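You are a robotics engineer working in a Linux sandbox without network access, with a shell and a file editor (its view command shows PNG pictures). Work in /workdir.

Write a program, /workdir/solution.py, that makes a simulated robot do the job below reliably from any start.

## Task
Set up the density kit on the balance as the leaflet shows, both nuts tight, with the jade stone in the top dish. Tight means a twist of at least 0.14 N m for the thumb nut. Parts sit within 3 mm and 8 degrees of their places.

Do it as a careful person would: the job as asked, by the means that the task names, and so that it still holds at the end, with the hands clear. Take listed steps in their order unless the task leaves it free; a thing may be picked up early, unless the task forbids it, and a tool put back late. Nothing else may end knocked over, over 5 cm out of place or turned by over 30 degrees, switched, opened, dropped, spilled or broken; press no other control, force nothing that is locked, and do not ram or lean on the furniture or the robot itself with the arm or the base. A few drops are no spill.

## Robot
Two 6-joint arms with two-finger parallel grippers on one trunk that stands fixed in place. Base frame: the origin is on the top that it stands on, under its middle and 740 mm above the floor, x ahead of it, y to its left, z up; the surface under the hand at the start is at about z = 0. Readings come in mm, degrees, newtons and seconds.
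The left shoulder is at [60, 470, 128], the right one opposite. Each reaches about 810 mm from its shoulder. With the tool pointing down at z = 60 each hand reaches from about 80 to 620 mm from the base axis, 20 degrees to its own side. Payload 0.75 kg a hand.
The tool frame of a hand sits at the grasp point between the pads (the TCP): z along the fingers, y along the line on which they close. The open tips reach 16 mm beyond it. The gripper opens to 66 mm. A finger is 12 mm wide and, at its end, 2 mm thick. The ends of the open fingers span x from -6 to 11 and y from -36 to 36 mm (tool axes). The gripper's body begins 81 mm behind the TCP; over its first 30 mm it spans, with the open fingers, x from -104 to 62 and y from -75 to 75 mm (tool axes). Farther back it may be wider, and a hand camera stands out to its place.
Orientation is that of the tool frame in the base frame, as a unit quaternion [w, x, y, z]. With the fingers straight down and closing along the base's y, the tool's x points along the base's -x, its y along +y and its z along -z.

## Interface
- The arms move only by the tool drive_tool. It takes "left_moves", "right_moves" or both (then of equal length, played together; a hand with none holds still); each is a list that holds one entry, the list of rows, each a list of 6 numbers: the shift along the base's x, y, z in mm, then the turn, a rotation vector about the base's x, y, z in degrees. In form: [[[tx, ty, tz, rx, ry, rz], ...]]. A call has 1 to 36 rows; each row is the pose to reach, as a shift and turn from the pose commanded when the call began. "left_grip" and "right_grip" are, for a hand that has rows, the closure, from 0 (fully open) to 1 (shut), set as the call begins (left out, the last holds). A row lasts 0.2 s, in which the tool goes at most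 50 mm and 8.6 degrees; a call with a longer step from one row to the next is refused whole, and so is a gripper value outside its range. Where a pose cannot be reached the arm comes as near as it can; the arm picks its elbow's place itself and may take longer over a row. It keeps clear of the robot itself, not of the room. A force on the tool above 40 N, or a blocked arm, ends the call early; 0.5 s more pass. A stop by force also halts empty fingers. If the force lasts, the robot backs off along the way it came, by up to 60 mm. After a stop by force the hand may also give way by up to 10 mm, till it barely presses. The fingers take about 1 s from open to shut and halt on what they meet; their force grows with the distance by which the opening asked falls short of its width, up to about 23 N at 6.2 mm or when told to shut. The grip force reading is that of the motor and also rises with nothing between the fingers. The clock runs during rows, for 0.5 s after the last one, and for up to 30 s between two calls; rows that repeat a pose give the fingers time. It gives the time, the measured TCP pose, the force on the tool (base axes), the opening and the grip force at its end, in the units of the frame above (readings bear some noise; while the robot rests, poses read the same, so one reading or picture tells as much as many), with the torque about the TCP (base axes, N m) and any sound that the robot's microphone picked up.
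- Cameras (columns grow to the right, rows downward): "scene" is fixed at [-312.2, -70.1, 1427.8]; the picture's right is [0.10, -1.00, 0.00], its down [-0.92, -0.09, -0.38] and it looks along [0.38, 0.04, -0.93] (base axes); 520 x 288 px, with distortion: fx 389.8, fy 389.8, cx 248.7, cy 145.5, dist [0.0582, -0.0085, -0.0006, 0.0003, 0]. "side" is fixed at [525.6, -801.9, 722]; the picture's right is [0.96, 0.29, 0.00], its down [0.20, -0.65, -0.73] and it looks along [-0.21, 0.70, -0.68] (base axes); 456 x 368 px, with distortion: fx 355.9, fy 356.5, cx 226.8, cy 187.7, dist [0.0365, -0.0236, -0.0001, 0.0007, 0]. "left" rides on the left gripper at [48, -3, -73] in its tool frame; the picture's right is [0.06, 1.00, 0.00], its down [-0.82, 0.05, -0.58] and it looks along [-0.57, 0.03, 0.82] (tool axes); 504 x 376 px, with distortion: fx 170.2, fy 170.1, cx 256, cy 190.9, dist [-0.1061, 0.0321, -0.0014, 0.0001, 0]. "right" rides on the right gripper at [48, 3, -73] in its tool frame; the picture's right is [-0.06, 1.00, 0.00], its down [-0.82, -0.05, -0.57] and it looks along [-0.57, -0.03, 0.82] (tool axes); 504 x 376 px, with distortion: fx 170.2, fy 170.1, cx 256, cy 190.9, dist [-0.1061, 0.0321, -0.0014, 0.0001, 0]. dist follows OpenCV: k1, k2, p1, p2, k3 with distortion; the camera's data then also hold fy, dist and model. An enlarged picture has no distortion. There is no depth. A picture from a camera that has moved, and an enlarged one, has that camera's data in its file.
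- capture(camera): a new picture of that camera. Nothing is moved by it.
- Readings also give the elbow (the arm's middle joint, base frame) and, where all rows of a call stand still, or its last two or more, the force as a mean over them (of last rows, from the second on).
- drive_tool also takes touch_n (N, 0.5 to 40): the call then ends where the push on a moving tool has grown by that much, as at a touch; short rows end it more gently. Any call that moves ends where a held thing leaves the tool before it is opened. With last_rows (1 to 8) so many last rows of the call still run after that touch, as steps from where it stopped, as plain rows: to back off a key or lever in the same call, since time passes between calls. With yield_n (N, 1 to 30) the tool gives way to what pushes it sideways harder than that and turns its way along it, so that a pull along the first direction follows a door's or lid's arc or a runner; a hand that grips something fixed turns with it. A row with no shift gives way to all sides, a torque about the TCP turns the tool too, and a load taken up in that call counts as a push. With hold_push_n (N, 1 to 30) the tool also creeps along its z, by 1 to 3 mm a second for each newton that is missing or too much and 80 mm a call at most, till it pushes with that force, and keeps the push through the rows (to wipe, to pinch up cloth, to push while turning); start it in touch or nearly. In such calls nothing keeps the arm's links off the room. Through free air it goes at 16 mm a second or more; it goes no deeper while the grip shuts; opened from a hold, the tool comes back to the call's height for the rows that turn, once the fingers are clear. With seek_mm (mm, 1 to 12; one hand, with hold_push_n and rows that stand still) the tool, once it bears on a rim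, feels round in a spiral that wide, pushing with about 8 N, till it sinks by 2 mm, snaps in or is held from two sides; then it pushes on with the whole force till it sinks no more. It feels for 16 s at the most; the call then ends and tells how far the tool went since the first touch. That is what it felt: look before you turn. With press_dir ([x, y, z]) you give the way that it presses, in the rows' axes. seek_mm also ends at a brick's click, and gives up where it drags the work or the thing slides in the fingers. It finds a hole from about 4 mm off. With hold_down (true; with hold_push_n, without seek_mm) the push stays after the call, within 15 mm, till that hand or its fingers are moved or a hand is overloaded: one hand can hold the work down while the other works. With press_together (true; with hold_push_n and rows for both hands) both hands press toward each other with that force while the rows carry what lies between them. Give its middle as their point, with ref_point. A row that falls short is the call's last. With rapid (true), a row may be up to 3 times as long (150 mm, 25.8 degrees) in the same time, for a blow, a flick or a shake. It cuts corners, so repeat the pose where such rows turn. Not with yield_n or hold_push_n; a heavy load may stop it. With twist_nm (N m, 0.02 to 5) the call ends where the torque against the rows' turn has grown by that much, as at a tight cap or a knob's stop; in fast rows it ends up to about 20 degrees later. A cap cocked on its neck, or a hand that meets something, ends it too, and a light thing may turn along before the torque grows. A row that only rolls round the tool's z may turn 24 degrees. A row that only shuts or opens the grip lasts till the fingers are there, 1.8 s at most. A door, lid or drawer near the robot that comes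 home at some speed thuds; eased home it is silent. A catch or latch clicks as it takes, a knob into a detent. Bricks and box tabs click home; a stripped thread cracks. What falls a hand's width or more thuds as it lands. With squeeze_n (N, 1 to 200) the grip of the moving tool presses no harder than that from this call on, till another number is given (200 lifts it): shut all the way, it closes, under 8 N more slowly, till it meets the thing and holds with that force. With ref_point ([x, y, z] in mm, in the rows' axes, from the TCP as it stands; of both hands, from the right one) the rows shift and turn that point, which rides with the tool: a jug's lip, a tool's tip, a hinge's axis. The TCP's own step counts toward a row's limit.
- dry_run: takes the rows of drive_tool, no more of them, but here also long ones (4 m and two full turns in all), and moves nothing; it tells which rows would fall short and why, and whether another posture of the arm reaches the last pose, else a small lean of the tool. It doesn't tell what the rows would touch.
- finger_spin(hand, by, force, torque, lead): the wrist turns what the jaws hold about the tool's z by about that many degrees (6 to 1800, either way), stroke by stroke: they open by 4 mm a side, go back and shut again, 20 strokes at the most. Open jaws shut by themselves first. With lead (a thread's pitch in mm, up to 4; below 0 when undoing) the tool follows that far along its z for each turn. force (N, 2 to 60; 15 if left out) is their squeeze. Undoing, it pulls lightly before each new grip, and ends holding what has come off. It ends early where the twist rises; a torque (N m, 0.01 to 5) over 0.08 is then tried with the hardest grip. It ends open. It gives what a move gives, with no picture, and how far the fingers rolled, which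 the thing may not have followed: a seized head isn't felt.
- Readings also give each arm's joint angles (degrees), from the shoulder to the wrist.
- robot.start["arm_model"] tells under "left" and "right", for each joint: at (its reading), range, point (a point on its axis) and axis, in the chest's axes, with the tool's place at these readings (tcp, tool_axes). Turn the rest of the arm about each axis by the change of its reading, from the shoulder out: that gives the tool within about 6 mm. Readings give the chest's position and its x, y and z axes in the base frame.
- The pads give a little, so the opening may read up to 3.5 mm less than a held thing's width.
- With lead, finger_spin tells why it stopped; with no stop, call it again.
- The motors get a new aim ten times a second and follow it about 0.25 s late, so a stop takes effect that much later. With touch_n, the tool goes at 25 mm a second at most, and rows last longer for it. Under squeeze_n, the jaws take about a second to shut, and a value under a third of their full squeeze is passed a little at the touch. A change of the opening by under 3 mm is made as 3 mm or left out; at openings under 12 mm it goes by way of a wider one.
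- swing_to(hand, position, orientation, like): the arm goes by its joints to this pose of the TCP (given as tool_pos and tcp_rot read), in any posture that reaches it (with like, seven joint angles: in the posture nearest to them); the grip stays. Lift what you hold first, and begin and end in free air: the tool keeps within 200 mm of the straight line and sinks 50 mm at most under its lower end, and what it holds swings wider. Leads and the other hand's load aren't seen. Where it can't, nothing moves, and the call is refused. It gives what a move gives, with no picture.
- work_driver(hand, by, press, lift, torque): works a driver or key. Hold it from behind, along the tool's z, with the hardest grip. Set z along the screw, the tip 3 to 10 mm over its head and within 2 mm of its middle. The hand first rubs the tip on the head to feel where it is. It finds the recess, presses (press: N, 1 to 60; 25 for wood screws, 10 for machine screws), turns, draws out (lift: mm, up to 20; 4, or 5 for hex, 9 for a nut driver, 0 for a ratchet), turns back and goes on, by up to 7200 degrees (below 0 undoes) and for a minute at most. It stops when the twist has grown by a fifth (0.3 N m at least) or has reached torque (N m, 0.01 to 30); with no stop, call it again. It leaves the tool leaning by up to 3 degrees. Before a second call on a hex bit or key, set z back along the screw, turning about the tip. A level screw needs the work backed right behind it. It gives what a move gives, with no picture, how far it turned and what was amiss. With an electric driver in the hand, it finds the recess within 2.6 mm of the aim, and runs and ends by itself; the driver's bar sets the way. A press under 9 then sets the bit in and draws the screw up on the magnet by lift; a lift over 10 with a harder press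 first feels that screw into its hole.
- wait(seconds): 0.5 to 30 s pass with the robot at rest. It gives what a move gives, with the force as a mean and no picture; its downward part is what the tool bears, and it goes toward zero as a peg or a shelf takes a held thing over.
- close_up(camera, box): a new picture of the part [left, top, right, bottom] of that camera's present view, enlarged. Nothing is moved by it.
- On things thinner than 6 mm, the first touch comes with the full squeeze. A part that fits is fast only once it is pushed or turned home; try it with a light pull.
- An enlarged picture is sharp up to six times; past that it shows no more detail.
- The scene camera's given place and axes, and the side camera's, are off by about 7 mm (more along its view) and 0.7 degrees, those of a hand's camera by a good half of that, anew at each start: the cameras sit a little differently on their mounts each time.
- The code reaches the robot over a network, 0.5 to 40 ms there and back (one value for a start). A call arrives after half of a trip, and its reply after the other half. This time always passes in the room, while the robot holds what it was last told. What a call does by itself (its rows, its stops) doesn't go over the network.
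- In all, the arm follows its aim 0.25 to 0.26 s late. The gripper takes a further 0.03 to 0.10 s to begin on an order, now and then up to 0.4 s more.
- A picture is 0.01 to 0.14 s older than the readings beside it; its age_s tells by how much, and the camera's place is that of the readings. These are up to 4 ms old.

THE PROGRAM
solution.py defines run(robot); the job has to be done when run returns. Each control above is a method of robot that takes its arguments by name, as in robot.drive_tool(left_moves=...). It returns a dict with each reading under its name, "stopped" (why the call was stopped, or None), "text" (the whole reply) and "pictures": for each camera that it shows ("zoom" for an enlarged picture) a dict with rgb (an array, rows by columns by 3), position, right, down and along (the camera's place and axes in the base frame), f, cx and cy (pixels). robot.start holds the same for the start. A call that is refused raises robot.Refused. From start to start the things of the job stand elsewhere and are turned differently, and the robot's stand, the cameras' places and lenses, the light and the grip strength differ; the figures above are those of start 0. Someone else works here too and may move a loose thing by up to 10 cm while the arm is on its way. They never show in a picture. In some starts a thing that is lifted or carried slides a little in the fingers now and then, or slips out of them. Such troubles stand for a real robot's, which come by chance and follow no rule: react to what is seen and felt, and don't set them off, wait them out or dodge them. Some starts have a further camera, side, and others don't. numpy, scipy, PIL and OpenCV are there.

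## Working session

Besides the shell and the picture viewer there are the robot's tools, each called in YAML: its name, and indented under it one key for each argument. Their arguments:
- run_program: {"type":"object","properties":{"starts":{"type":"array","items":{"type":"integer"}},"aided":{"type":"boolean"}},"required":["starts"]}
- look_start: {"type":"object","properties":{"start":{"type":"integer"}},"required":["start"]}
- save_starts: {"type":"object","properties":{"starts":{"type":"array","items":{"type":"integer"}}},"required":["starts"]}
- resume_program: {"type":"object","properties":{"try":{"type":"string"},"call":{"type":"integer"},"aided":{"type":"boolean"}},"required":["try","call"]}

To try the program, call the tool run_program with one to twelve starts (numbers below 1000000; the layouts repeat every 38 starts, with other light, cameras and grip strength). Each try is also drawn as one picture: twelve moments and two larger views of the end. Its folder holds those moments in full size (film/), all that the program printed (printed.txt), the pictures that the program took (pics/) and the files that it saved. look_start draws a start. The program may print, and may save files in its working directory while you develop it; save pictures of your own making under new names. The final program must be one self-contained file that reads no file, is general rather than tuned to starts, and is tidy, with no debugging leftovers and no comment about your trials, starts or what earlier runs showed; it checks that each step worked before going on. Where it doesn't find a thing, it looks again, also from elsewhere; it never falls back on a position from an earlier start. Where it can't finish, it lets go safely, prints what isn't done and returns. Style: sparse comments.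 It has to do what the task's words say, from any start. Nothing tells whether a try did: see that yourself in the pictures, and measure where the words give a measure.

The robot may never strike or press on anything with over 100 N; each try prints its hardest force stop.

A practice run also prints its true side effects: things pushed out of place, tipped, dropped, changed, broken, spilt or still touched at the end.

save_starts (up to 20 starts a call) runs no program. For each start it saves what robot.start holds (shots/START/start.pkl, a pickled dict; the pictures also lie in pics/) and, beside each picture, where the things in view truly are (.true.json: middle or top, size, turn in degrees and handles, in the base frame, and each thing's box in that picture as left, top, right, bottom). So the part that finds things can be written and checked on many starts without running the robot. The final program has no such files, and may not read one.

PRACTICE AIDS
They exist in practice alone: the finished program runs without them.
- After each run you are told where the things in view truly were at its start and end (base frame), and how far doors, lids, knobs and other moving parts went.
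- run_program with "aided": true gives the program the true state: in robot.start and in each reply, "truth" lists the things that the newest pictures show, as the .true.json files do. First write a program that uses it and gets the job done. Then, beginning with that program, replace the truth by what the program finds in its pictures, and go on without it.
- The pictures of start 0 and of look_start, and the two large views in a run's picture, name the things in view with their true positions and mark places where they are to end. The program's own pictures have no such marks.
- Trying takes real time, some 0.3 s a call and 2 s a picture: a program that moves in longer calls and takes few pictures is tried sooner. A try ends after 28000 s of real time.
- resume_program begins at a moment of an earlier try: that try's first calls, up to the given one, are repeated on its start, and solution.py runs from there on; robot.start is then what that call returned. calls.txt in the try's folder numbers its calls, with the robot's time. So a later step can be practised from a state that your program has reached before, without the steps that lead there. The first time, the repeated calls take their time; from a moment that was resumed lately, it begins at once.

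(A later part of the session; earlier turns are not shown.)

run_program:
  starts: [0,1,5,9,10,14,16,17,2,15,12,19]
  aided: true

```text
start 0: the program ran to its end; ended at 421 s after 270 calls; force stops 0; side effects: sg hanger is still touched; picture: runs/012_start0/film.png
truly, at the start (base frame, mm): density balance middle [303.0, -76.0, 32.0], turned -91.0 degrees; dust collar middle [458.0, -443.0, 5.0], turned -161.0 degrees; weighing frame middle [388.0, 173.0, 76.0], turned -85.0 degrees; counterweight middle [460.0, 54.0, 6.0], turned 24.0 degrees; counterweight middle [240.0, -228.0, 6.0], turned 78.0 degrees; beaker bridge middle [202.0, 98.0, 28.0], turned -74.0 degrees; small beaker middle [141.0, -131.0, 35.0], turned 71.0 degrees; thermometer post middle [325.0, -274.0, 5.0], turned 103.0 degrees; thermometer middle [435.0, -305.0, 102.0], turned -90.0 degrees; cross bar middle [378.0, 348.0, 5.0], turned -73.0 degrees; basket hanger middle [435.0, -362.0, 86.0], turned -90.0 degrees; weighing dish middle [133.0, -240.0, 9.0], turned -168.0 degrees; jade stone middle [487.0, 8.0, 7.0], turned -113.0 degrees; thumb nut middle [282.0, -344.0, 7.0], turned -141.0 degrees; thumb nut middle [472.0, -141.0, 7.0], turned -135.0 degrees; parts holder middle [441.0, -310.0, 64.0], turned -90.0 degrees
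truly, at the end (base frame, mm): density balance middle [303.0, -76.0, 32.0], turned -91.0 degrees; dust collar middle [458.0, -443.0, 5.0], turned -161.0 degrees; weighing frame middle [333.0, -70.0, 139.0], turned -93.0 degrees; counterweight middle [460.0, 54.0, 6.0], turned 24.0 degrees; counterweight middle [240.0, -228.0, 6.0], turned 78.0 degrees; beaker bridge middle [202.0, 98.0, 28.0], turned -74.0 degrees; small beaker middle [141.0, -131.0, 35.0], turned 71.0 degrees; thermometer post middle [325.0, -274.0, 5.0], turned 103.0 degrees; thermometer middle [435.0, -305.0, 102.0], turned -89.0 degrees; cross bar middle [335.0, -69.0, 198.0], turned -93.0 degrees; basket hanger middle [325.0, -72.0, 168.0], turned -42.0 degrees; weighing dish middle [133.0, -240.0, 9.0], turned -168.0 degrees; jade stone middle [487.0, 8.0, 7.0], turned -113.0 degrees; thumb nut middle [282.0, -344.0, 7.0], turned -141.0 degrees; thumb nut middle [472.0, -141.0, 7.0], turned -135.0 degrees; leaflet middle [619.0, -50.0, 133.0], turned -90.0 degrees
 File "solution.py", line 1458, in slide
    stopped = arm.follow(arm.line(T), pace, **options)
                         ~~~~~~~~^^^
  File "solution.py", line 1046, in line
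    raise Trouble('the %s arm does not reach that far' % self.side)
<run_path>.Trouble: the right arm does not reach that far

start 1: the program ran to its end; ended at 420 s after 273 calls; force stops 0; side effects: sg bar is still touched; picture: runs/012_start1/film.png
truly, at the start (base frame, mm): density balance middle [237.0, -29.0, 32.0], turned 89.0 degrees; dust collar middle [394.0, -88.0, 5.0], turned 26.0 degrees; weighing frame middle [439.0, 178.0, 76.0], turned -98.0 degrees; counterweight middle [133.0, -179.0, 6.0], turned 95.0 degrees; counterweight middle [206.0, -345.0, 6.0], turned -108.0 degrees; beaker bridge middle [324.0, 266.0, 28.0], turned 19.0 degrees; small beaker middle [125.0, 241.0, 35.0], turned 116.0 degrees; thermometer post middle [298.0, -256.0, 5.0], turned 5.0 degrees; thermometer middle [425.0, -240.0, 102.0], turned -93.0 degrees; cross bar middle [248.0, 425.0, 5.0], turned -178.0 degrees; basket hanger middle [422.0, -296.0, 86.0], turned -93.0 degrees; weighing dish middle [444.0, -377.0, 9.0], turned 98.0 degrees; jade stone middle [175.0, 158.0, 7.0], turned 119.0 degrees; thumb nut middle [199.0, -479.0, 7.0], turned -54.0 degrees; thumb nut middle [264.0, -330.0, 7.0], turned -43.0 degrees; parts holder middle [431.0, -245.0, 64.0], turned -93.0 degrees
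truly, at the end (base frame, mm): density balance middle [237.0, -29.0, 32.0], turned 89.0 degrees; dust collar middle [394.0, -88.0, 5.0], turned 26.0 degrees; weighing frame middle [217.0, -29.0, 129.0], turned -91.0 degrees; counterweight middle [133.0, -179.0, 6.0], turned 95.0 degrees; counterweight middle [206.0, -345.0, 6.0], turned -108.0 degrees; beaker bridge middle [217.0, -28.0, 64.0], turned 90.0 degrees; small beaker middle [218.0, -28.0, 110.0], turned 150.0 degrees; thermometer post middle [298.0, -256.0, 5.0], turned 5.0 degrees; cross bar middle [218.0, -28.0, 244.0], turned 89.0 degrees; basket hanger middle [422.0, -296.0, 86.0], turned -93.0 degrees; weighing dish middle [444.0, -377.0, 9.0], turned 98.0 degrees; jade stone middle [175.0, 158.0, 7.0], turned 119.0 degrees; thumb nut middle [199.0, -479.0, 7.0], turned -54.0 degrees; thumb nut middle [264.0, -330.0, 7.0], turned -43.0 degrees; parts holder middle [431.0, -245.0, 64.0], turned -93.0 degrees; leaflet middle [619.0, -50.0, 133.0], turned -90.0 degrees
on.py", line 1788, in mount
    self.insert(arm, base, seat, s)
    ~~~~~~~~~~~^^^^^^^^^^^^^^^^^^^^
  File "solution.py", line 1890, in w
    r = fn(*a, **k)
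  File "solution.py", line 1656, in insert
    raise Trouble('the %s does not go in' % thing.name)
<run_path>.Trouble: the bar does not go in

start 5: the program ran to its end; ended at 689 s after 372 calls; force stops 0; side effects: none; picture: runs/012_start5/film.png
truly, at the start (base frame, mm): density balance middle [284.0, -59.0, 32.0], turned 17.0 degrees; dust collar middle [119.0, -329.0, 5.0], turned 25.0 degrees; weighing frame middle [474.0, 112.0, 76.0], turned -102.0 degrees; counterweight middle [455.0, -81.0, 6.0], turned -131.0 degrees; counterweight middle [328.0, -487.0, 6.0], turned -120.0 degrees; beaker bridge middle [292.0, 124.0, 28.0], turned -104.0 degrees; small beaker middle [196.0, 252.0, 35.0], turned -156.0 degrees; thermometer post middle [485.0, -380.0, 5.0], turned 91.0 degrees; thermometer middle [382.0, -281.0, 102.0], turned -82.0 degrees; cross bar middle [368.0, 373.0, 5.0], turned -126.0 degrees; basket hanger middle [391.0, -338.0, 86.0], turned -82.0 degrees; weighing dish middle [311.0, -266.0, 9.0], turned 92.0 degrees; jade stone middle [160.0, 96.0, 7.0], turned -47.0 degrees; thumb nut middle [117.0, -215.0, 7.0], turned 172.0 degrees; thumb nut middle [210.0, -289.0, 7.0], turned 49.0 degrees; parts holder middle [389.0, -285.0, 64.0], turned -82.0 degrees
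truly, at the end (base frame, mm): density balance middle [284.0, -59.0, 32.0], turned 17.0 degrees; dust collar middle [119.0, -329.0, 5.0], turned 25.0 degrees; weighing frame middle [278.0, -39.0, 129.0], turned -164.0 degrees; counterweight middle [203.0, -61.0, 71.0], turned 151.0 degrees; counterweight middle [354.0, -17.0, 71.0], turned -120.0 degrees; beaker bridge middle [292.0, 124.0, 28.0], turned -104.0 degrees; small beaker middle [196.0, 252.0, 35.0], turned -156.0 degrees; thermometer post middle [485.0, -380.0, 5.0], turned 91.0 degrees; thermometer middle [382.0, -281.0, 102.0], turned -82.0 degrees; cross bar middle [279.0, -39.0, 187.0], turned 16.0 degrees; basket hanger middle [391.0, -338.0, 86.0], turned -82.0 degrees; weighing dish middle [311.0, -266.0, 9.0], turned 92.0 degrees; jade stone middle [160.0, 96.0, 7.0], turned -47.0 degrees; thumb nut middle [117.0, -215.0, 7.0], turned 172.0 degrees; thumb nut middle [326.0, -25.0, 198.0], turned 62.0 degrees; leaflet middle [622.0, -13.0, 133.0], turned -91.0 degrees

start 9: the program ran to its end; ended at 358 s after 208 calls; force stops 0; side effects: sg nut is still touched; picture: runs/012_start9/film.png
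truly, at the start (base frame, mm): density balance middle [359.0, 54.0, 32.0], turned -88.0 degrees; dust collar middle [239.0, -104.0, 5.0], turned 82.0 degrees; weighing frame middle [425.0, 323.0, 76.0], turned -74.0 degrees; counterweight middle [257.0, -249.0, 6.0], turned -28.0 degrees; counterweight middle [297.0, -99.0, 6.0], turned 174.0 degrees; beaker bridge middle [298.0, 227.0, 28.0], turned -76.0 degrees; small beaker middle [107.0, 98.0, 35.0], turned 86.0 degrees; thermometer post middle [193.0, -38.0, 17.0], turned 112.0 degrees; thermometer middle [457.0, -173.0, 102.0], turned -98.0 degrees; cross bar middle [199.0, 369.0, 5.0], turned 57.0 degrees; basket hanger middle [449.0, -229.0, 86.0], turned -98.0 degrees; weighing dish middle [165.0, -305.0, 9.0], turned 73.0 degrees; jade stone middle [299.0, 331.0, 7.0], turned 45.0 degrees; thumb nut middle [173.0, 71.0, 7.0], turned 52.0 degrees; thumb nut middle [330.0, -282.0, 7.0], turned 65.0 degrees; parts holder middle [463.0, -179.0, 64.0], turned -98.0 degrees
truly, at the end (base frame, mm): density balance middle [359.0, 54.0, 32.0], turned -88.0 degrees; dust collar middle [239.0, -104.0, 5.0], turned 82.0 degrees; weighing frame middle [379.0, 50.0, 129.0], turned -88.0 degrees; counterweight middle [257.0, -249.0, 6.0], turned -28.0 degrees; counterweight middle [297.0, -99.0, 6.0], turned 174.0 degrees; beaker bridge middle [298.0, 227.0, 28.0], turned -76.0 degrees; small beaker middle [107.0, 98.0, 35.0], turned 86.0 degrees; thermometer post middle [193.0, -38.0, 17.0], turned 112.0 degrees; thermometer middle [457.0, -173.0, 102.0], turned -98.0 degrees; cross bar middle [379.0, 46.0, 187.0], turned 92.0 degrees; basket hanger middle [449.0, -229.0, 86.0], turned -98.0 degrees; weighing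 dish middle [165.0, -305.0, 9.0], turned 73.0 degrees; jade stone middle [299.0, 331.0, 7.0], turned 45.0 degrees; thumb nut middle [381.0, -4.0, 198.0], turned -41.0 degrees; thumb nut middle [330.0, -282.0, 7.0], turned 65.0 degrees; parts holder middle [463.0, -179.0, 64.0], turned -98.0 degrees
            ~~~~~~~~~~~^^^^^^^^^^^^^^^^^^^^^^^^^^^^^^^^^^^^^^^^^^^^^^^^^^^
  File "solution.py", line 1890, in w
    r = fn(*a, **k)
  File "solution.py", line 1665, in swivel
    raise Trouble('the %s arm does not reach that far' % arm.side)
<run_path>.Trouble: the left arm does not reach that far

start 10: the program ran to its end; ended at 114 s after 94 calls; force stops 0; side effects: none; picture: runs/012_start10/film.png
truly, at the start (base frame, mm): density balance middle [181.0, -73.0, 32.0], turned 176.0 degrees; dust collar middle [53.0, 103.0, 5.0], turned 149.0 degrees; weighing frame middle [332.0, 231.0, 76.0], turned -90.0 degrees; counterweight middle [268.0, -271.0, 6.0], turned 67.0 degrees; counterweight middle [414.0, -135.0, 6.0], turned -46.0 degrees; beaker bridge middle [215.0, 149.0, 28.0], turned -84.0 degrees; small beaker middle [447.0, 302.0, 35.0], turned 151.0 degrees; thermometer post middle [369.0, -343.0, 5.0], turned 59.0 degrees; thermometer middle [337.0, -193.0, 102.0], turned -88.0 degrees; cross bar middle [237.0, 299.0, 5.0], turned -84.0 degrees; basket hanger middle [339.0, -250.0, 86.0], turned -88.0 degrees; weighing dish middle [152.0, -293.0, 9.0], turned -155.0 degrees; jade stone middle [102.0, 212.0, 7.0], turned 29.0 degrees; thumb nut middle [387.0, 34.0, 7.0], turned -22.0 degrees; thumb nut middle [94.0, -319.0, 7.0], turned 92.0 degrees; parts holder middle [343.0, -198.0, 64.0], turned -88.0 degrees
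truly, at the end (base frame, mm): density balance middle [181.0, -73.0, 32.0], turned 176.0 degrees; dust collar middle [53.0, 103.0, 5.0], turned 149.0 degrees; weighing frame middle [339.0, 159.0, 76.0], turned -89.0 degrees; counterweight middle [268.0, -271.0, 6.0], turned 67.0 degrees; counterweight middle [414.0, -135.0, 6.0], turned -46.0 degrees; beaker bridge middle [215.0, 149.0, 28.0], turned -84.0 degrees; small beaker middle [447.0, 302.0, 35.0], turned 151.0 degrees; thermometer post middle [369.0, -343.0, 5.0], turned 59.0 degrees; thermometer middle [337.0, -193.0, 102.0], turned -88.0 degrees; cross bar middle [237.0, 299.0, 5.0], turned -84.0 degrees; basket hanger middle [339.0, -250.0, 86.0], turned -88.0 degrees; weighing dish middle [152.0, -293.0, 9.0], turned -155.0 degrees; jade stone middle [102.0, 212.0, 7.0], turned 29.0 degrees; thumb nut middle [387.0, 34.0, 7.0], turned -22.0 degrees; thumb nut middle [94.0, -319.0, 7.0], turned 92.0 degrees; leaflet middle [569.0, -14.0, 133.0], turned -90.0 degrees
^^^^^^^^^^^^^^^^^^^^^^^^^^^^^^^^^^^^^^^^^
  File "solution.py", line 1455, in go
    raise Trouble('the %s arm was stopped: %s' % (arm.side, stopped))
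<run_path>.Trouble: the left arm was stopped: stopped in row 7 (left hand): the held thing left the tool; the commanded pose is now the measured one

start 14: the program ran to its end; ended at 242 s after 180 calls; force stops 0; side effects: none; picture: runs/012_start14/film.png
truly, at the start (base frame, mm): density balance middle [281.0, -54.0, 32.0], turned -93.0 degrees; dust collar middle [245.0, -292.0, 5.0], turned -75.0 degrees; weighing frame middle [348.0, 192.0, 76.0], turned -106.0 degrees; counterweight middle [195.0, 106.0, 6.0], turned -128.0 degrees; counterweight middle [423.0, -43.0, 6.0], turned -57.0 degrees; beaker bridge middle [441.0, 116.0, 28.0], turned -179.0 degrees; small beaker middle [100.0, 217.0, 35.0], turned -168.0 degrees; thermometer post middle [446.0, -148.0, 5.0], turned 178.0 degrees; thermometer middle [413.0, -283.0, 102.0], turned -91.0 degrees; cross bar middle [360.0, 434.0, 5.0], turned -62.0 degrees; basket hanger middle [412.0, -340.0, 86.0], turned -91.0 degrees; weighing dish middle [247.0, -207.0, 9.0], turned -157.0 degrees; jade stone middle [171.0, 251.0, 7.0], turned -8.0 degrees; thumb nut middle [363.0, -411.0, 7.0], turned -145.0 degrees; thumb nut middle [336.0, -242.0, 7.0], turned -16.0 degrees; parts holder middle [419.0, -288.0, 64.0], turned -91.0 degrees
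truly, at the end (base frame, mm): density balance middle [281.0, -54.0, 32.0], turned -93.0 degrees; dust collar middle [245.0, -292.0, 5.0], turned -75.0 degrees; weighing frame middle [301.0, -51.0, 129.0], turned -93.0 degrees; counterweight middle [306.0, 25.0, 67.0], turned -63.0 degrees; counterweight middle [459.0, -80.0, 6.0], turned -66.0 degrees; beaker bridge middle [441.0, 116.0, 28.0], turned -179.0 degrees; small beaker middle [100.0, 217.0, 35.0], turned -168.0 degrees; thermometer post middle [446.0, -148.0, 5.0], turned 178.0 degrees; cross bar middle [360.0, 434.0, 5.0], turned -62.0 degrees; basket hanger middle [412.0, -340.0, 86.0], turned -91.0 degrees; weighing dish middle [247.0, -207.0, 9.0], turned -157.0 degrees; jade stone middle [171.0, 251.0, 7.0], turned -8.0 degrees; thumb nut middle [363.0, -411.0, 7.0], turned -145.0 degrees; thumb nut middle [336.0, -242.0, 7.0], turned -16.0 degrees; leaflet middle [620.0, -63.0, 133.0], turned -91.0 degrees; parts holder middle [419.0, -288.0, 64.0], turned -91.0 degrees
rm, thing, G, width)
    ~~~~~~~~~~~~~^^^^^^^^^^^^^^^^^^^^^^
  File "solution.py", line 1890, in w
    r = fn(*a, **k)
  File "solution.py", line 1547, in close_on
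    raise Trouble('the grip on the %s reads %.1f mm' % (thing.name, arm.width))
<run_path>.Trouble: the grip on the weight reads 0.0 mm

start 16: the program ran to its end; ended at 130 s after 100 calls; force stops 0; side effects: none; picture: runs/012_start16/film.png
truly, at the start (base frame, mm): density balance middle [186.0, -160.0, 32.0], turned 178.0 degrees; dust collar middle [388.0, -96.0, 5.0], turned 133.0 degrees; weighing frame middle [398.0, 98.0, 76.0], turned -84.0 degrees; counterweight middle [12.0, -225.0, 6.0], turned 33.0 degrees; counterweight middle [361.0, -159.0, 6.0], turned -164.0 degrees; beaker bridge middle [169.0, 8.0, 28.0], turned -102.0 degrees; small beaker middle [311.0, 50.0, 35.0], turned -124.0 degrees; thermometer post middle [521.0, -361.0, 17.0], turned 55.0 degrees; thermometer middle [380.0, -312.0, 102.0], turned -84.0 degrees; cross bar middle [182.0, 334.0, 5.0], turned -165.0 degrees; basket hanger middle [386.0, -369.0, 86.0], turned -84.0 degrees; weighing dish middle [346.0, -442.0, 9.0], turned -119.0 degrees; jade stone middle [146.0, 116.0, 7.0], turned -53.0 degrees; thumb nut middle [463.0, -417.0, 7.0], turned -11.0 degrees; thumb nut middle [237.0, -454.0, 7.0], turned 153.0 degrees; parts holder middle [387.0, -316.0, 64.0], turned -84.0 degrees
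truly, at the end (base frame, mm): density balance middle [186.0, -160.0, 32.0], turned 178.0 degrees; dust collar middle [388.0, -96.0, 5.0], turned 133.0 degrees; weighing frame middle [185.0, -180.0, 129.0], turned 178.0 degrees; counterweight middle [12.0, -225.0, 6.0], turned 33.0 degrees; counterweight middle [361.0, -159.0, 6.0], turned -164.0 degrees; beaker bridge middle [169.0, 8.0, 28.0], turned -102.0 degrees; small beaker middle [311.0, 50.0, 35.0], turned -124.0 degrees; thermometer post middle [521.0, -361.0, 17.0], turned 55.0 degrees; thermometer middle [380.0, -312.0, 102.0], turned -84.0 degrees; cross bar middle [182.0, 334.0, 5.0], turned -165.0 degrees; basket hanger middle [386.0, -369.0, 86.0], turned -84.0 degrees; weighing dish middle [346.0, -442.0, 9.0], turned -119.0 degrees; jade stone middle [146.0, 116.0, 7.0], turned -53.0 degrees; thumb nut middle [463.0, -417.0, 7.0], turned -11.0 degrees; thumb nut middle [237.0, -454.0, 7.0], turned 153.0 degrees; parts holder middle [387.0, -316.0, 64.0], turned -84.0 degrees
^^^^^^^^^^^^^^^^
  File "solution.py", line 1455, in go
    raise Trouble('the %s arm was stopped: %s' % (arm.side, stopped))
<run_path>.Trouble: the left arm was stopped: stopped in row 27 (left hand): the arm was blocked (upper arm on something outside); the commanded pose is now the measured one

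start 17: the program ran to its end; ended at 91 s after 86 calls; force stops 0; side effects: none; picture: runs/012_start17/film.png
truly, at the start (base frame, mm): density balance middle [258.0, 22.0, 32.0], turned -94.0 degrees; dust collar middle [291.0, -191.0, 5.0], turned 147.0 degrees; weighing frame middle [438.0, 204.0, 76.0], turned -61.0 degrees; counterweight middle [216.0, -228.0, 6.0], turned -115.0 degrees; counterweight middle [416.0, -53.0, 6.0], turned -148.0 degrees; beaker bridge middle [193.0, 198.0, 28.0], turned 76.0 degrees; small beaker middle [177.0, 340.0, 35.0], turned 86.0 degrees; thermometer post middle [453.0, 53.0, 5.0], turned -9.0 degrees; thermometer middle [400.0, -196.0, 102.0], turned -91.0 degrees; cross bar middle [338.0, 247.0, 5.0], turned -90.0 degrees; basket hanger middle [399.0, -253.0, 86.0], turned -91.0 degrees; weighing dish middle [105.0, -67.0, 9.0], turned -69.0 degrees; jade stone middle [299.0, 468.0, 7.0], turned 161.0 degrees; thumb nut middle [331.0, -361.0, 7.0], turned -154.0 degrees; thumb nut middle [28.0, -116.0, 7.0], turned -22.0 degrees; parts holder middle [405.0, -201.0, 64.0], turned -91.0 degrees
truly, at the end (base frame, mm): density balance middle [258.0, 22.0, 32.0], turned -94.0 degrees; dust collar middle [249.0, -146.0, 5.0], turned 143.0 degrees; weighing frame middle [438.0, 204.0, 76.0], turned -61.0 degrees; counterweight middle [216.0, -228.0, 6.0], turned -115.0 degrees; counterweight middle [416.0, -53.0, 6.0], turned -148.0 degrees; beaker bridge middle [193.0, 198.0, 28.0], turned 76.0 degrees; small beaker middle [177.0, 340.0, 35.0], turned 86.0 degrees; thermometer post middle [453.0, 53.0, 5.0], turned -9.0 degrees; thermometer middle [400.0, -196.0, 102.0], turned -91.0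 degrees; cross bar middle [338.0, 247.0, 5.0], turned -90.0 degrees; basket hanger middle [399.0, -253.0, 86.0], turned -91.0 degrees; weighing dish middle [105.0, -67.0, 9.0], turned -69.0 degrees; jade stone middle [299.0, 468.0, 7.0], turned 161.0 degrees; thumb nut middle [28.0, -116.0, 7.0], turned -22.0 degrees; parts holder middle [405.0, -201.0, 64.0], turned -91.0 degrees; leaflet middle [618.0, 9.0, 133.0], turned -90.0 degrees

    self.pick(arm, thing, G, width, s.lift)
    ~~~~~~~~~^^^^^^^^^^^^^^^^^^^^^^^^^^^^^^
  File "solution.py", line 1890, in w
    r = fn(*a, **k)
  File "solution.py", line 1561, in pick
    raise Trouble('the %s is not where it was' % thing.name)
<run_path>.Trouble: the collar is not where it was

start 2: the program ran to its end; ended at 261 s after 192 calls; force stops 0; side effects: none; picture: runs/012_start2/film.png
truly, at the start (base frame, mm): density balance middle [301.0, -59.0, 32.0], turned -84.0 degrees; dust collar middle [142.0, -6.0, 5.0], turned -33.0 degrees; weighing frame middle [376.0, 155.0, 76.0], turned -65.0 degrees; counterweight middle [143.0, -325.0, 6.0], turned 123.0 degrees; counterweight middle [225.0, -359.0, 6.0], turned -179.0 degrees; beaker bridge middle [165.0, 333.0, 28.0], turned 163.0 degrees; small beaker middle [117.0, 92.0, 35.0], turned -175.0 degrees; thermometer post middle [466.0, -65.0, 5.0], turned 94.0 degrees; thermometer middle [357.0, -316.0, 102.0], turned -100.0 degrees; cross bar middle [239.0, 183.0, 5.0], turned 98.0 degrees; basket hanger middle [347.0, -372.0, 86.0], turned -100.0 degrees; weighing dish middle [188.0, -438.0, 9.0], turned 176.0 degrees; jade stone middle [254.0, 409.0, 7.0], turned -93.0 degrees; thumb nut middle [521.0, -351.0, 7.0], turned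 59.0 degrees; thumb nut middle [433.0, -189.0, 7.0], turned -75.0 degrees; leaflet middle [625.0, -22.0, 133.0], turned -91.0 degrees
truly, at the end (base frame, mm): density balance middle [301.0, -59.0, 32.0], turned -84.0 degrees; dust collar middle [142.0, -6.0, 5.0], turned -33.0 degrees; weighing frame middle [376.0, 155.0, 76.0], turned -65.0 degrees; counterweight middle [143.0, -325.0, 6.0], turned 123.0 degrees; counterweight middle [225.0, -359.0, 6.0], turned -179.0 degrees; beaker bridge middle [321.0, -57.0, 64.0], turned 96.0 degrees; small beaker middle [117.0, 92.0, 35.0], turned -175.0 degrees; thermometer post middle [292.0, -60.0, 114.0], turned -84.0 degrees; thermometer middle [295.0, -110.0, 64.0], turned 24.0 degrees; cross bar middle [239.0, 183.0, 5.0], turned 98.0 degrees; basket hanger middle [347.0, -373.0, 86.0], turned -100.0 degrees; weighing dish middle [188.0, -438.0, 9.0], turned 176.0 degrees; jade stone middle [254.0, 409.0, 7.0], turned -93.0 degrees; thumb nut middle [521.0, -351.0, 7.0], turned 59.0 degrees; thumb nut middle [433.0, -189.0, 7.0], turned -75.0 degrees; parts holder middle [362.0, -322.0, 64.0], turned -100.0 degrees

start 15: the program ran to its end; ended at 438 s after 240 calls; force stops 0; side effects: sg nut is still touched; picture: runs/012_start15/film.png
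truly, at the start (base frame, mm): density balance middle [403.0, -45.0, 32.0], turned -93.0 degrees; dust collar middle [220.0, -208.0, 5.0], turned -145.0 degrees; weighing frame middle [446.0, 187.0, 76.0], turned -101.0 degrees; counterweight middle [89.0, -187.0, 6.0], turned -111.0 degrees; counterweight middle [303.0, -201.0, 6.0], turned 3.0 degrees; beaker bridge middle [207.0, 61.0, 28.0], turned -7.0 degrees; small beaker middle [356.0, 377.0, 35.0], turned -152.0 degrees; thermometer post middle [270.0, -289.0, 5.0], turned 103.0 degrees; thermometer middle [410.0, -303.0, 102.0], turned -96.0 degrees; cross bar middle [335.0, 225.0, 5.0], turned 174.0 degrees; basket hanger middle [404.0, -359.0, 86.0], turned -96.0 degrees; weighing dish middle [190.0, -340.0, 9.0], turned -15.0 degrees; jade stone middle [130.0, 217.0, 7.0], turned -177.0 degrees; thumb nut middle [285.0, -432.0, 7.0], turned 34.0 degrees; thumb nut middle [490.0, -279.0, 7.0], turned -40.0 degrees; leaflet middle [619.0, -50.0, 133.0], turned -90.0 degrees
truly, at the end (base frame, mm): density balance middle [403.0, -45.0, 32.0], turned -93.0 degrees; dust collar middle [220.0, -208.0, 5.0], turned -145.0 degrees; weighing frame middle [422.0, -41.0, 139.0], turned -97.0 degrees; counterweight middle [89.0, -187.0, 6.0], turned -111.0 degrees; counterweight middle [303.0, -201.0, 6.0], turned 3.0 degrees; beaker bridge middle [207.0, 61.0, 28.0], turned -7.0 degrees; small beaker middle [356.0, 377.0, 35.0], turned -152.0 degrees; thermometer post middle [270.0, -289.0, 5.0], turned 103.0 degrees; thermometer middle [410.0, -303.0, 102.0], turned -96.0 degrees; cross bar middle [422.0, -38.0, 197.0], turned -97.0 degrees; basket hanger middle [404.0, -359.0, 86.0], turned -96.0 degrees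; weighing dish middle [190.0, -340.0, 9.0], turned -15.0 degrees; jade stone middle [130.0, 217.0, 7.0], turned -177.0 degrees; thumb nut middle [285.0, -432.0, 7.0], turned 34.0 degrees; thumb nut middle [428.0, 11.0, 210.0], turned -55.0 degrees; leaflet middle [619.0, -50.0, 133.0], turned -90.0 degrees
alse)[0]
             ~~~~~~~~~~~^^^^^^^^^^^^^^^^^^^^^^^^^^^^^^^^^^^^^^^^^
  File "solution.py", line 1890, in w
    r = fn(*a, **k)
  File "solution.py", line 1665, in swivel
    raise Trouble('the %s arm does not reach that far' % arm.side)
<run_path>.Trouble: the left arm does not reach that far

start 12: the program ran to its end; ended at 471 s after 312 calls; force stops 0; side effects: none; picture: runs/012_start12/film.png
truly, at the start (base frame, mm): density balance middle [327.0, -23.0, 32.0], turned -89.0 degrees; dust collar middle [89.0, 22.0, 5.0], turned 94.0 degrees; weighing frame middle [410.0, 195.0, 76.0], turned -90.0 degrees; counterweight middle [482.0, -92.0, 6.0], turned -120.0 degrees; counterweight middle [247.0, -202.0, 6.0], turned -130.0 degrees; beaker bridge middle [48.0, 172.0, 28.0], turned 152.0 degrees; small beaker middle [333.0, 185.0, 35.0], turned -113.0 degrees; thermometer post middle [478.0, -153.0, 5.0], turned -98.0 degrees; thermometer middle [424.0, -292.0, 102.0], turned -66.0 degrees; cross bar middle [202.0, 273.0, 5.0], turned 162.0 degrees; basket hanger middle [448.0, -344.0, 86.0], turned -66.0 degrees; weighing dish middle [224.0, -360.0, 9.0], turned -85.0 degrees; jade stone middle [481.0, 206.0, 7.0], turned -47.0 degrees; thumb nut middle [191.0, -126.0, 7.0], turned 41.0 degrees; thumb nut middle [325.0, -367.0, 7.0], turned -124.0 degrees; leaflet middle [621.0, -52.0, 133.0], turned -90.0 degrees
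truly, at the end (base frame, mm): density balance middle [327.0, -23.0, 32.0], turned -89.0 degrees; dust collar middle [89.0, 22.0, 5.0], turned 94.0 degrees; weighing frame middle [459.0, -36.0, 36.0], turned -91.0 degrees; counterweight middle [473.0, -102.0, 6.0], turned -140.0 degrees; counterweight middle [247.0, -202.0, 6.0], turned -130.0 degrees; beaker bridge middle [48.0, 172.0, 28.0], turned 152.0 degrees; small beaker middle [333.0, 185.0, 35.0], turned -113.0 degrees; thermometer post middle [478.0, -153.0, 5.0], turned -98.0 degrees; thermometer middle [424.0, -292.0, 102.0], turned -65.0 degrees; cross bar middle [527.0, -36.0, 25.0], turned 96.0 degrees; basket hanger middle [106.0, -27.0, 13.0], turned -83.0 degrees; weighing dish middle [363.0, -65.0, 51.0], turned -144.0 degrees; jade stone middle [453.0, -9.0, -13.0], turned -105.0 degrees; thumb nut middle [191.0, -126.0, 7.0], turned 41.0 degrees; thumb nut middle [325.0, -367.0, 7.0], turned -124.0 degrees; leaflet middle [623.0, -52.0, 133.0], turned -90.0 degrees

start 19: the program ran to its end; ended at 155 s after 122 calls; force stops 0; side effects: none; picture: runs/012_start19/film.png
truly, at the start (base frame, mm): density balance middle [324.0, -86.0, 32.0], turned -94.0 degrees; dust collar middle [272.0, -280.0, 5.0], turned 5.0 degrees; weighing frame middle [399.0, 185.0, 76.0], turned -90.0 degrees; counterweight middle [468.0, -124.0, 6.0], turned 130.0 degrees; counterweight middle [484.0, -188.0, 6.0], turned -172.0 degrees; beaker bridge middle [221.0, 104.0, 28.0], turned -152.0 degrees; small beaker middle [463.0, 258.0, 35.0], turned 91.0 degrees; thermometer post middle [490.0, 104.0, 5.0], turned -32.0 degrees; thermometer middle [401.0, -307.0, 102.0], turned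 -88.0 degrees; cross bar middle [169.0, 316.0, 5.0], turned -117.0 degrees; basket hanger middle [404.0, -364.0, 86.0], turned -88.0 degrees; weighing dish middle [228.0, -483.0, 9.0], turned -14.0 degrees; jade stone middle [286.0, 259.0, 7.0], turned -144.0 degrees; thumb nut middle [185.0, -317.0, 7.0], turned 20.0 degrees; thumb nut middle [305.0, -423.0, 7.0], turned 50.0 degrees; leaflet middle [622.0, -40.0, 133.0], turned -90.0 degrees
truly, at the end (base frame, mm): density balance middle [324.0, -86.0, 32.0], turned -94.0 degrees; dust collar middle [272.0, -280.0, 5.0], turned 5.0 degrees; weighing frame middle [320.0, -83.0, 118.0], turned -102.0 degrees; counterweight middle [468.0, -124.0, 6.0], turned 130.0 degrees; counterweight middle [484.0, -188.0, 6.0], turned -172.0 degrees; beaker bridge middle [221.0, 104.0, 28.0], turned -152.0 degrees; small beaker middle [463.0, 258.0, 35.0], turned 91.0 degrees; thermometer post middle [490.0, 104.0, 5.0], turned -32.0 degrees; thermometer middle [401.0, -307.0, 102.0], turned -88.0 degrees; cross bar middle [112.0, 278.0, 5.0], turned -117.0 degrees; basket hanger middle [404.0, -364.0, 86.0], turned -88.0 degrees; weighing dish middle [228.0, -483.0, 9.0], turned -14.0 degrees; jade stone middle [286.0, 259.0, 7.0], turned -144.0 degrees; thumb nut middle [185.0, -317.0, 7.0], turned 20.0 degrees; thumb nut middle [305.0, -423.0, 7.0], turned 50.0 degrees; parts holder middle [408.0, -311.0, 64.0], turned -88.0 degrees
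tch
    self.pick(arm, thing, G, width, s.lift)
    ~~~~~~~~~^^^^^^^^^^^^^^^^^^^^^^^^^^^^^^
  File "solution.py", line 1890, in w
    r = fn(*a, **k)
  File "solution.py", line 1561, in pick
    raise Trouble('the %s is not where it was' % thing.name)
<run_path>.Trouble: the bar is not where it was
```

```bash
cd /workdir; ls; wc -l src/*.py *.py
```

```text
an1.py
an4.py
an5.py
an6.py
an_calls.py
an_id.py
an_lag.py
an_nut.py
build.py
cal_data.py
cal_fit.py
calls.py
dev.py
dev_tail.py
exp1.py
exp2.py
exp3.py
exp4.py
exp_common.py
m_bal.py
m_fing.py
m_parts.py
main_a.py
main_id.py
mont.py
off.py
pics
plans.py
runs
sheet.py
shots
solution.py
src
start0
t_plan.py
t_why.py
tmp
truth.py
v.py
   152 src/a_kin.py
   386 src/b_vision.py
   203 src/c_models.py
   130 src/d_belief.py
   186 src/e_arm.py
   255 src/f_plan.py
    83 src/g_eyes.py
   401 src/h_job.py
    18 an1.py
    20 an4.py
    41 an5.py
    12 an6.py
     8 an_calls.py
     4 an_id.py
    34 an_lag.py
    12 an_nut.py
     8 build.py
    26 cal_data.py
    45 cal_fit.py
    12 calls.py
    74 dev.py
   130 dev_tail.py
    18 exp1.py
    47 exp2.py
    47 exp3.py
    20 exp4.py
    28 exp_common.py
    20 m_bal.py
    56 m_fing.py
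    65 m_parts.py
    58 main_a.py
    43 main_id.py
    12 mont.py
     5 off.py
     5 plans.py
     7 sheet.py
  1988 solution.py
    47 t_plan.py
    22 t_why.py
     7 truth.py
     6 v.py
  4741 total
```

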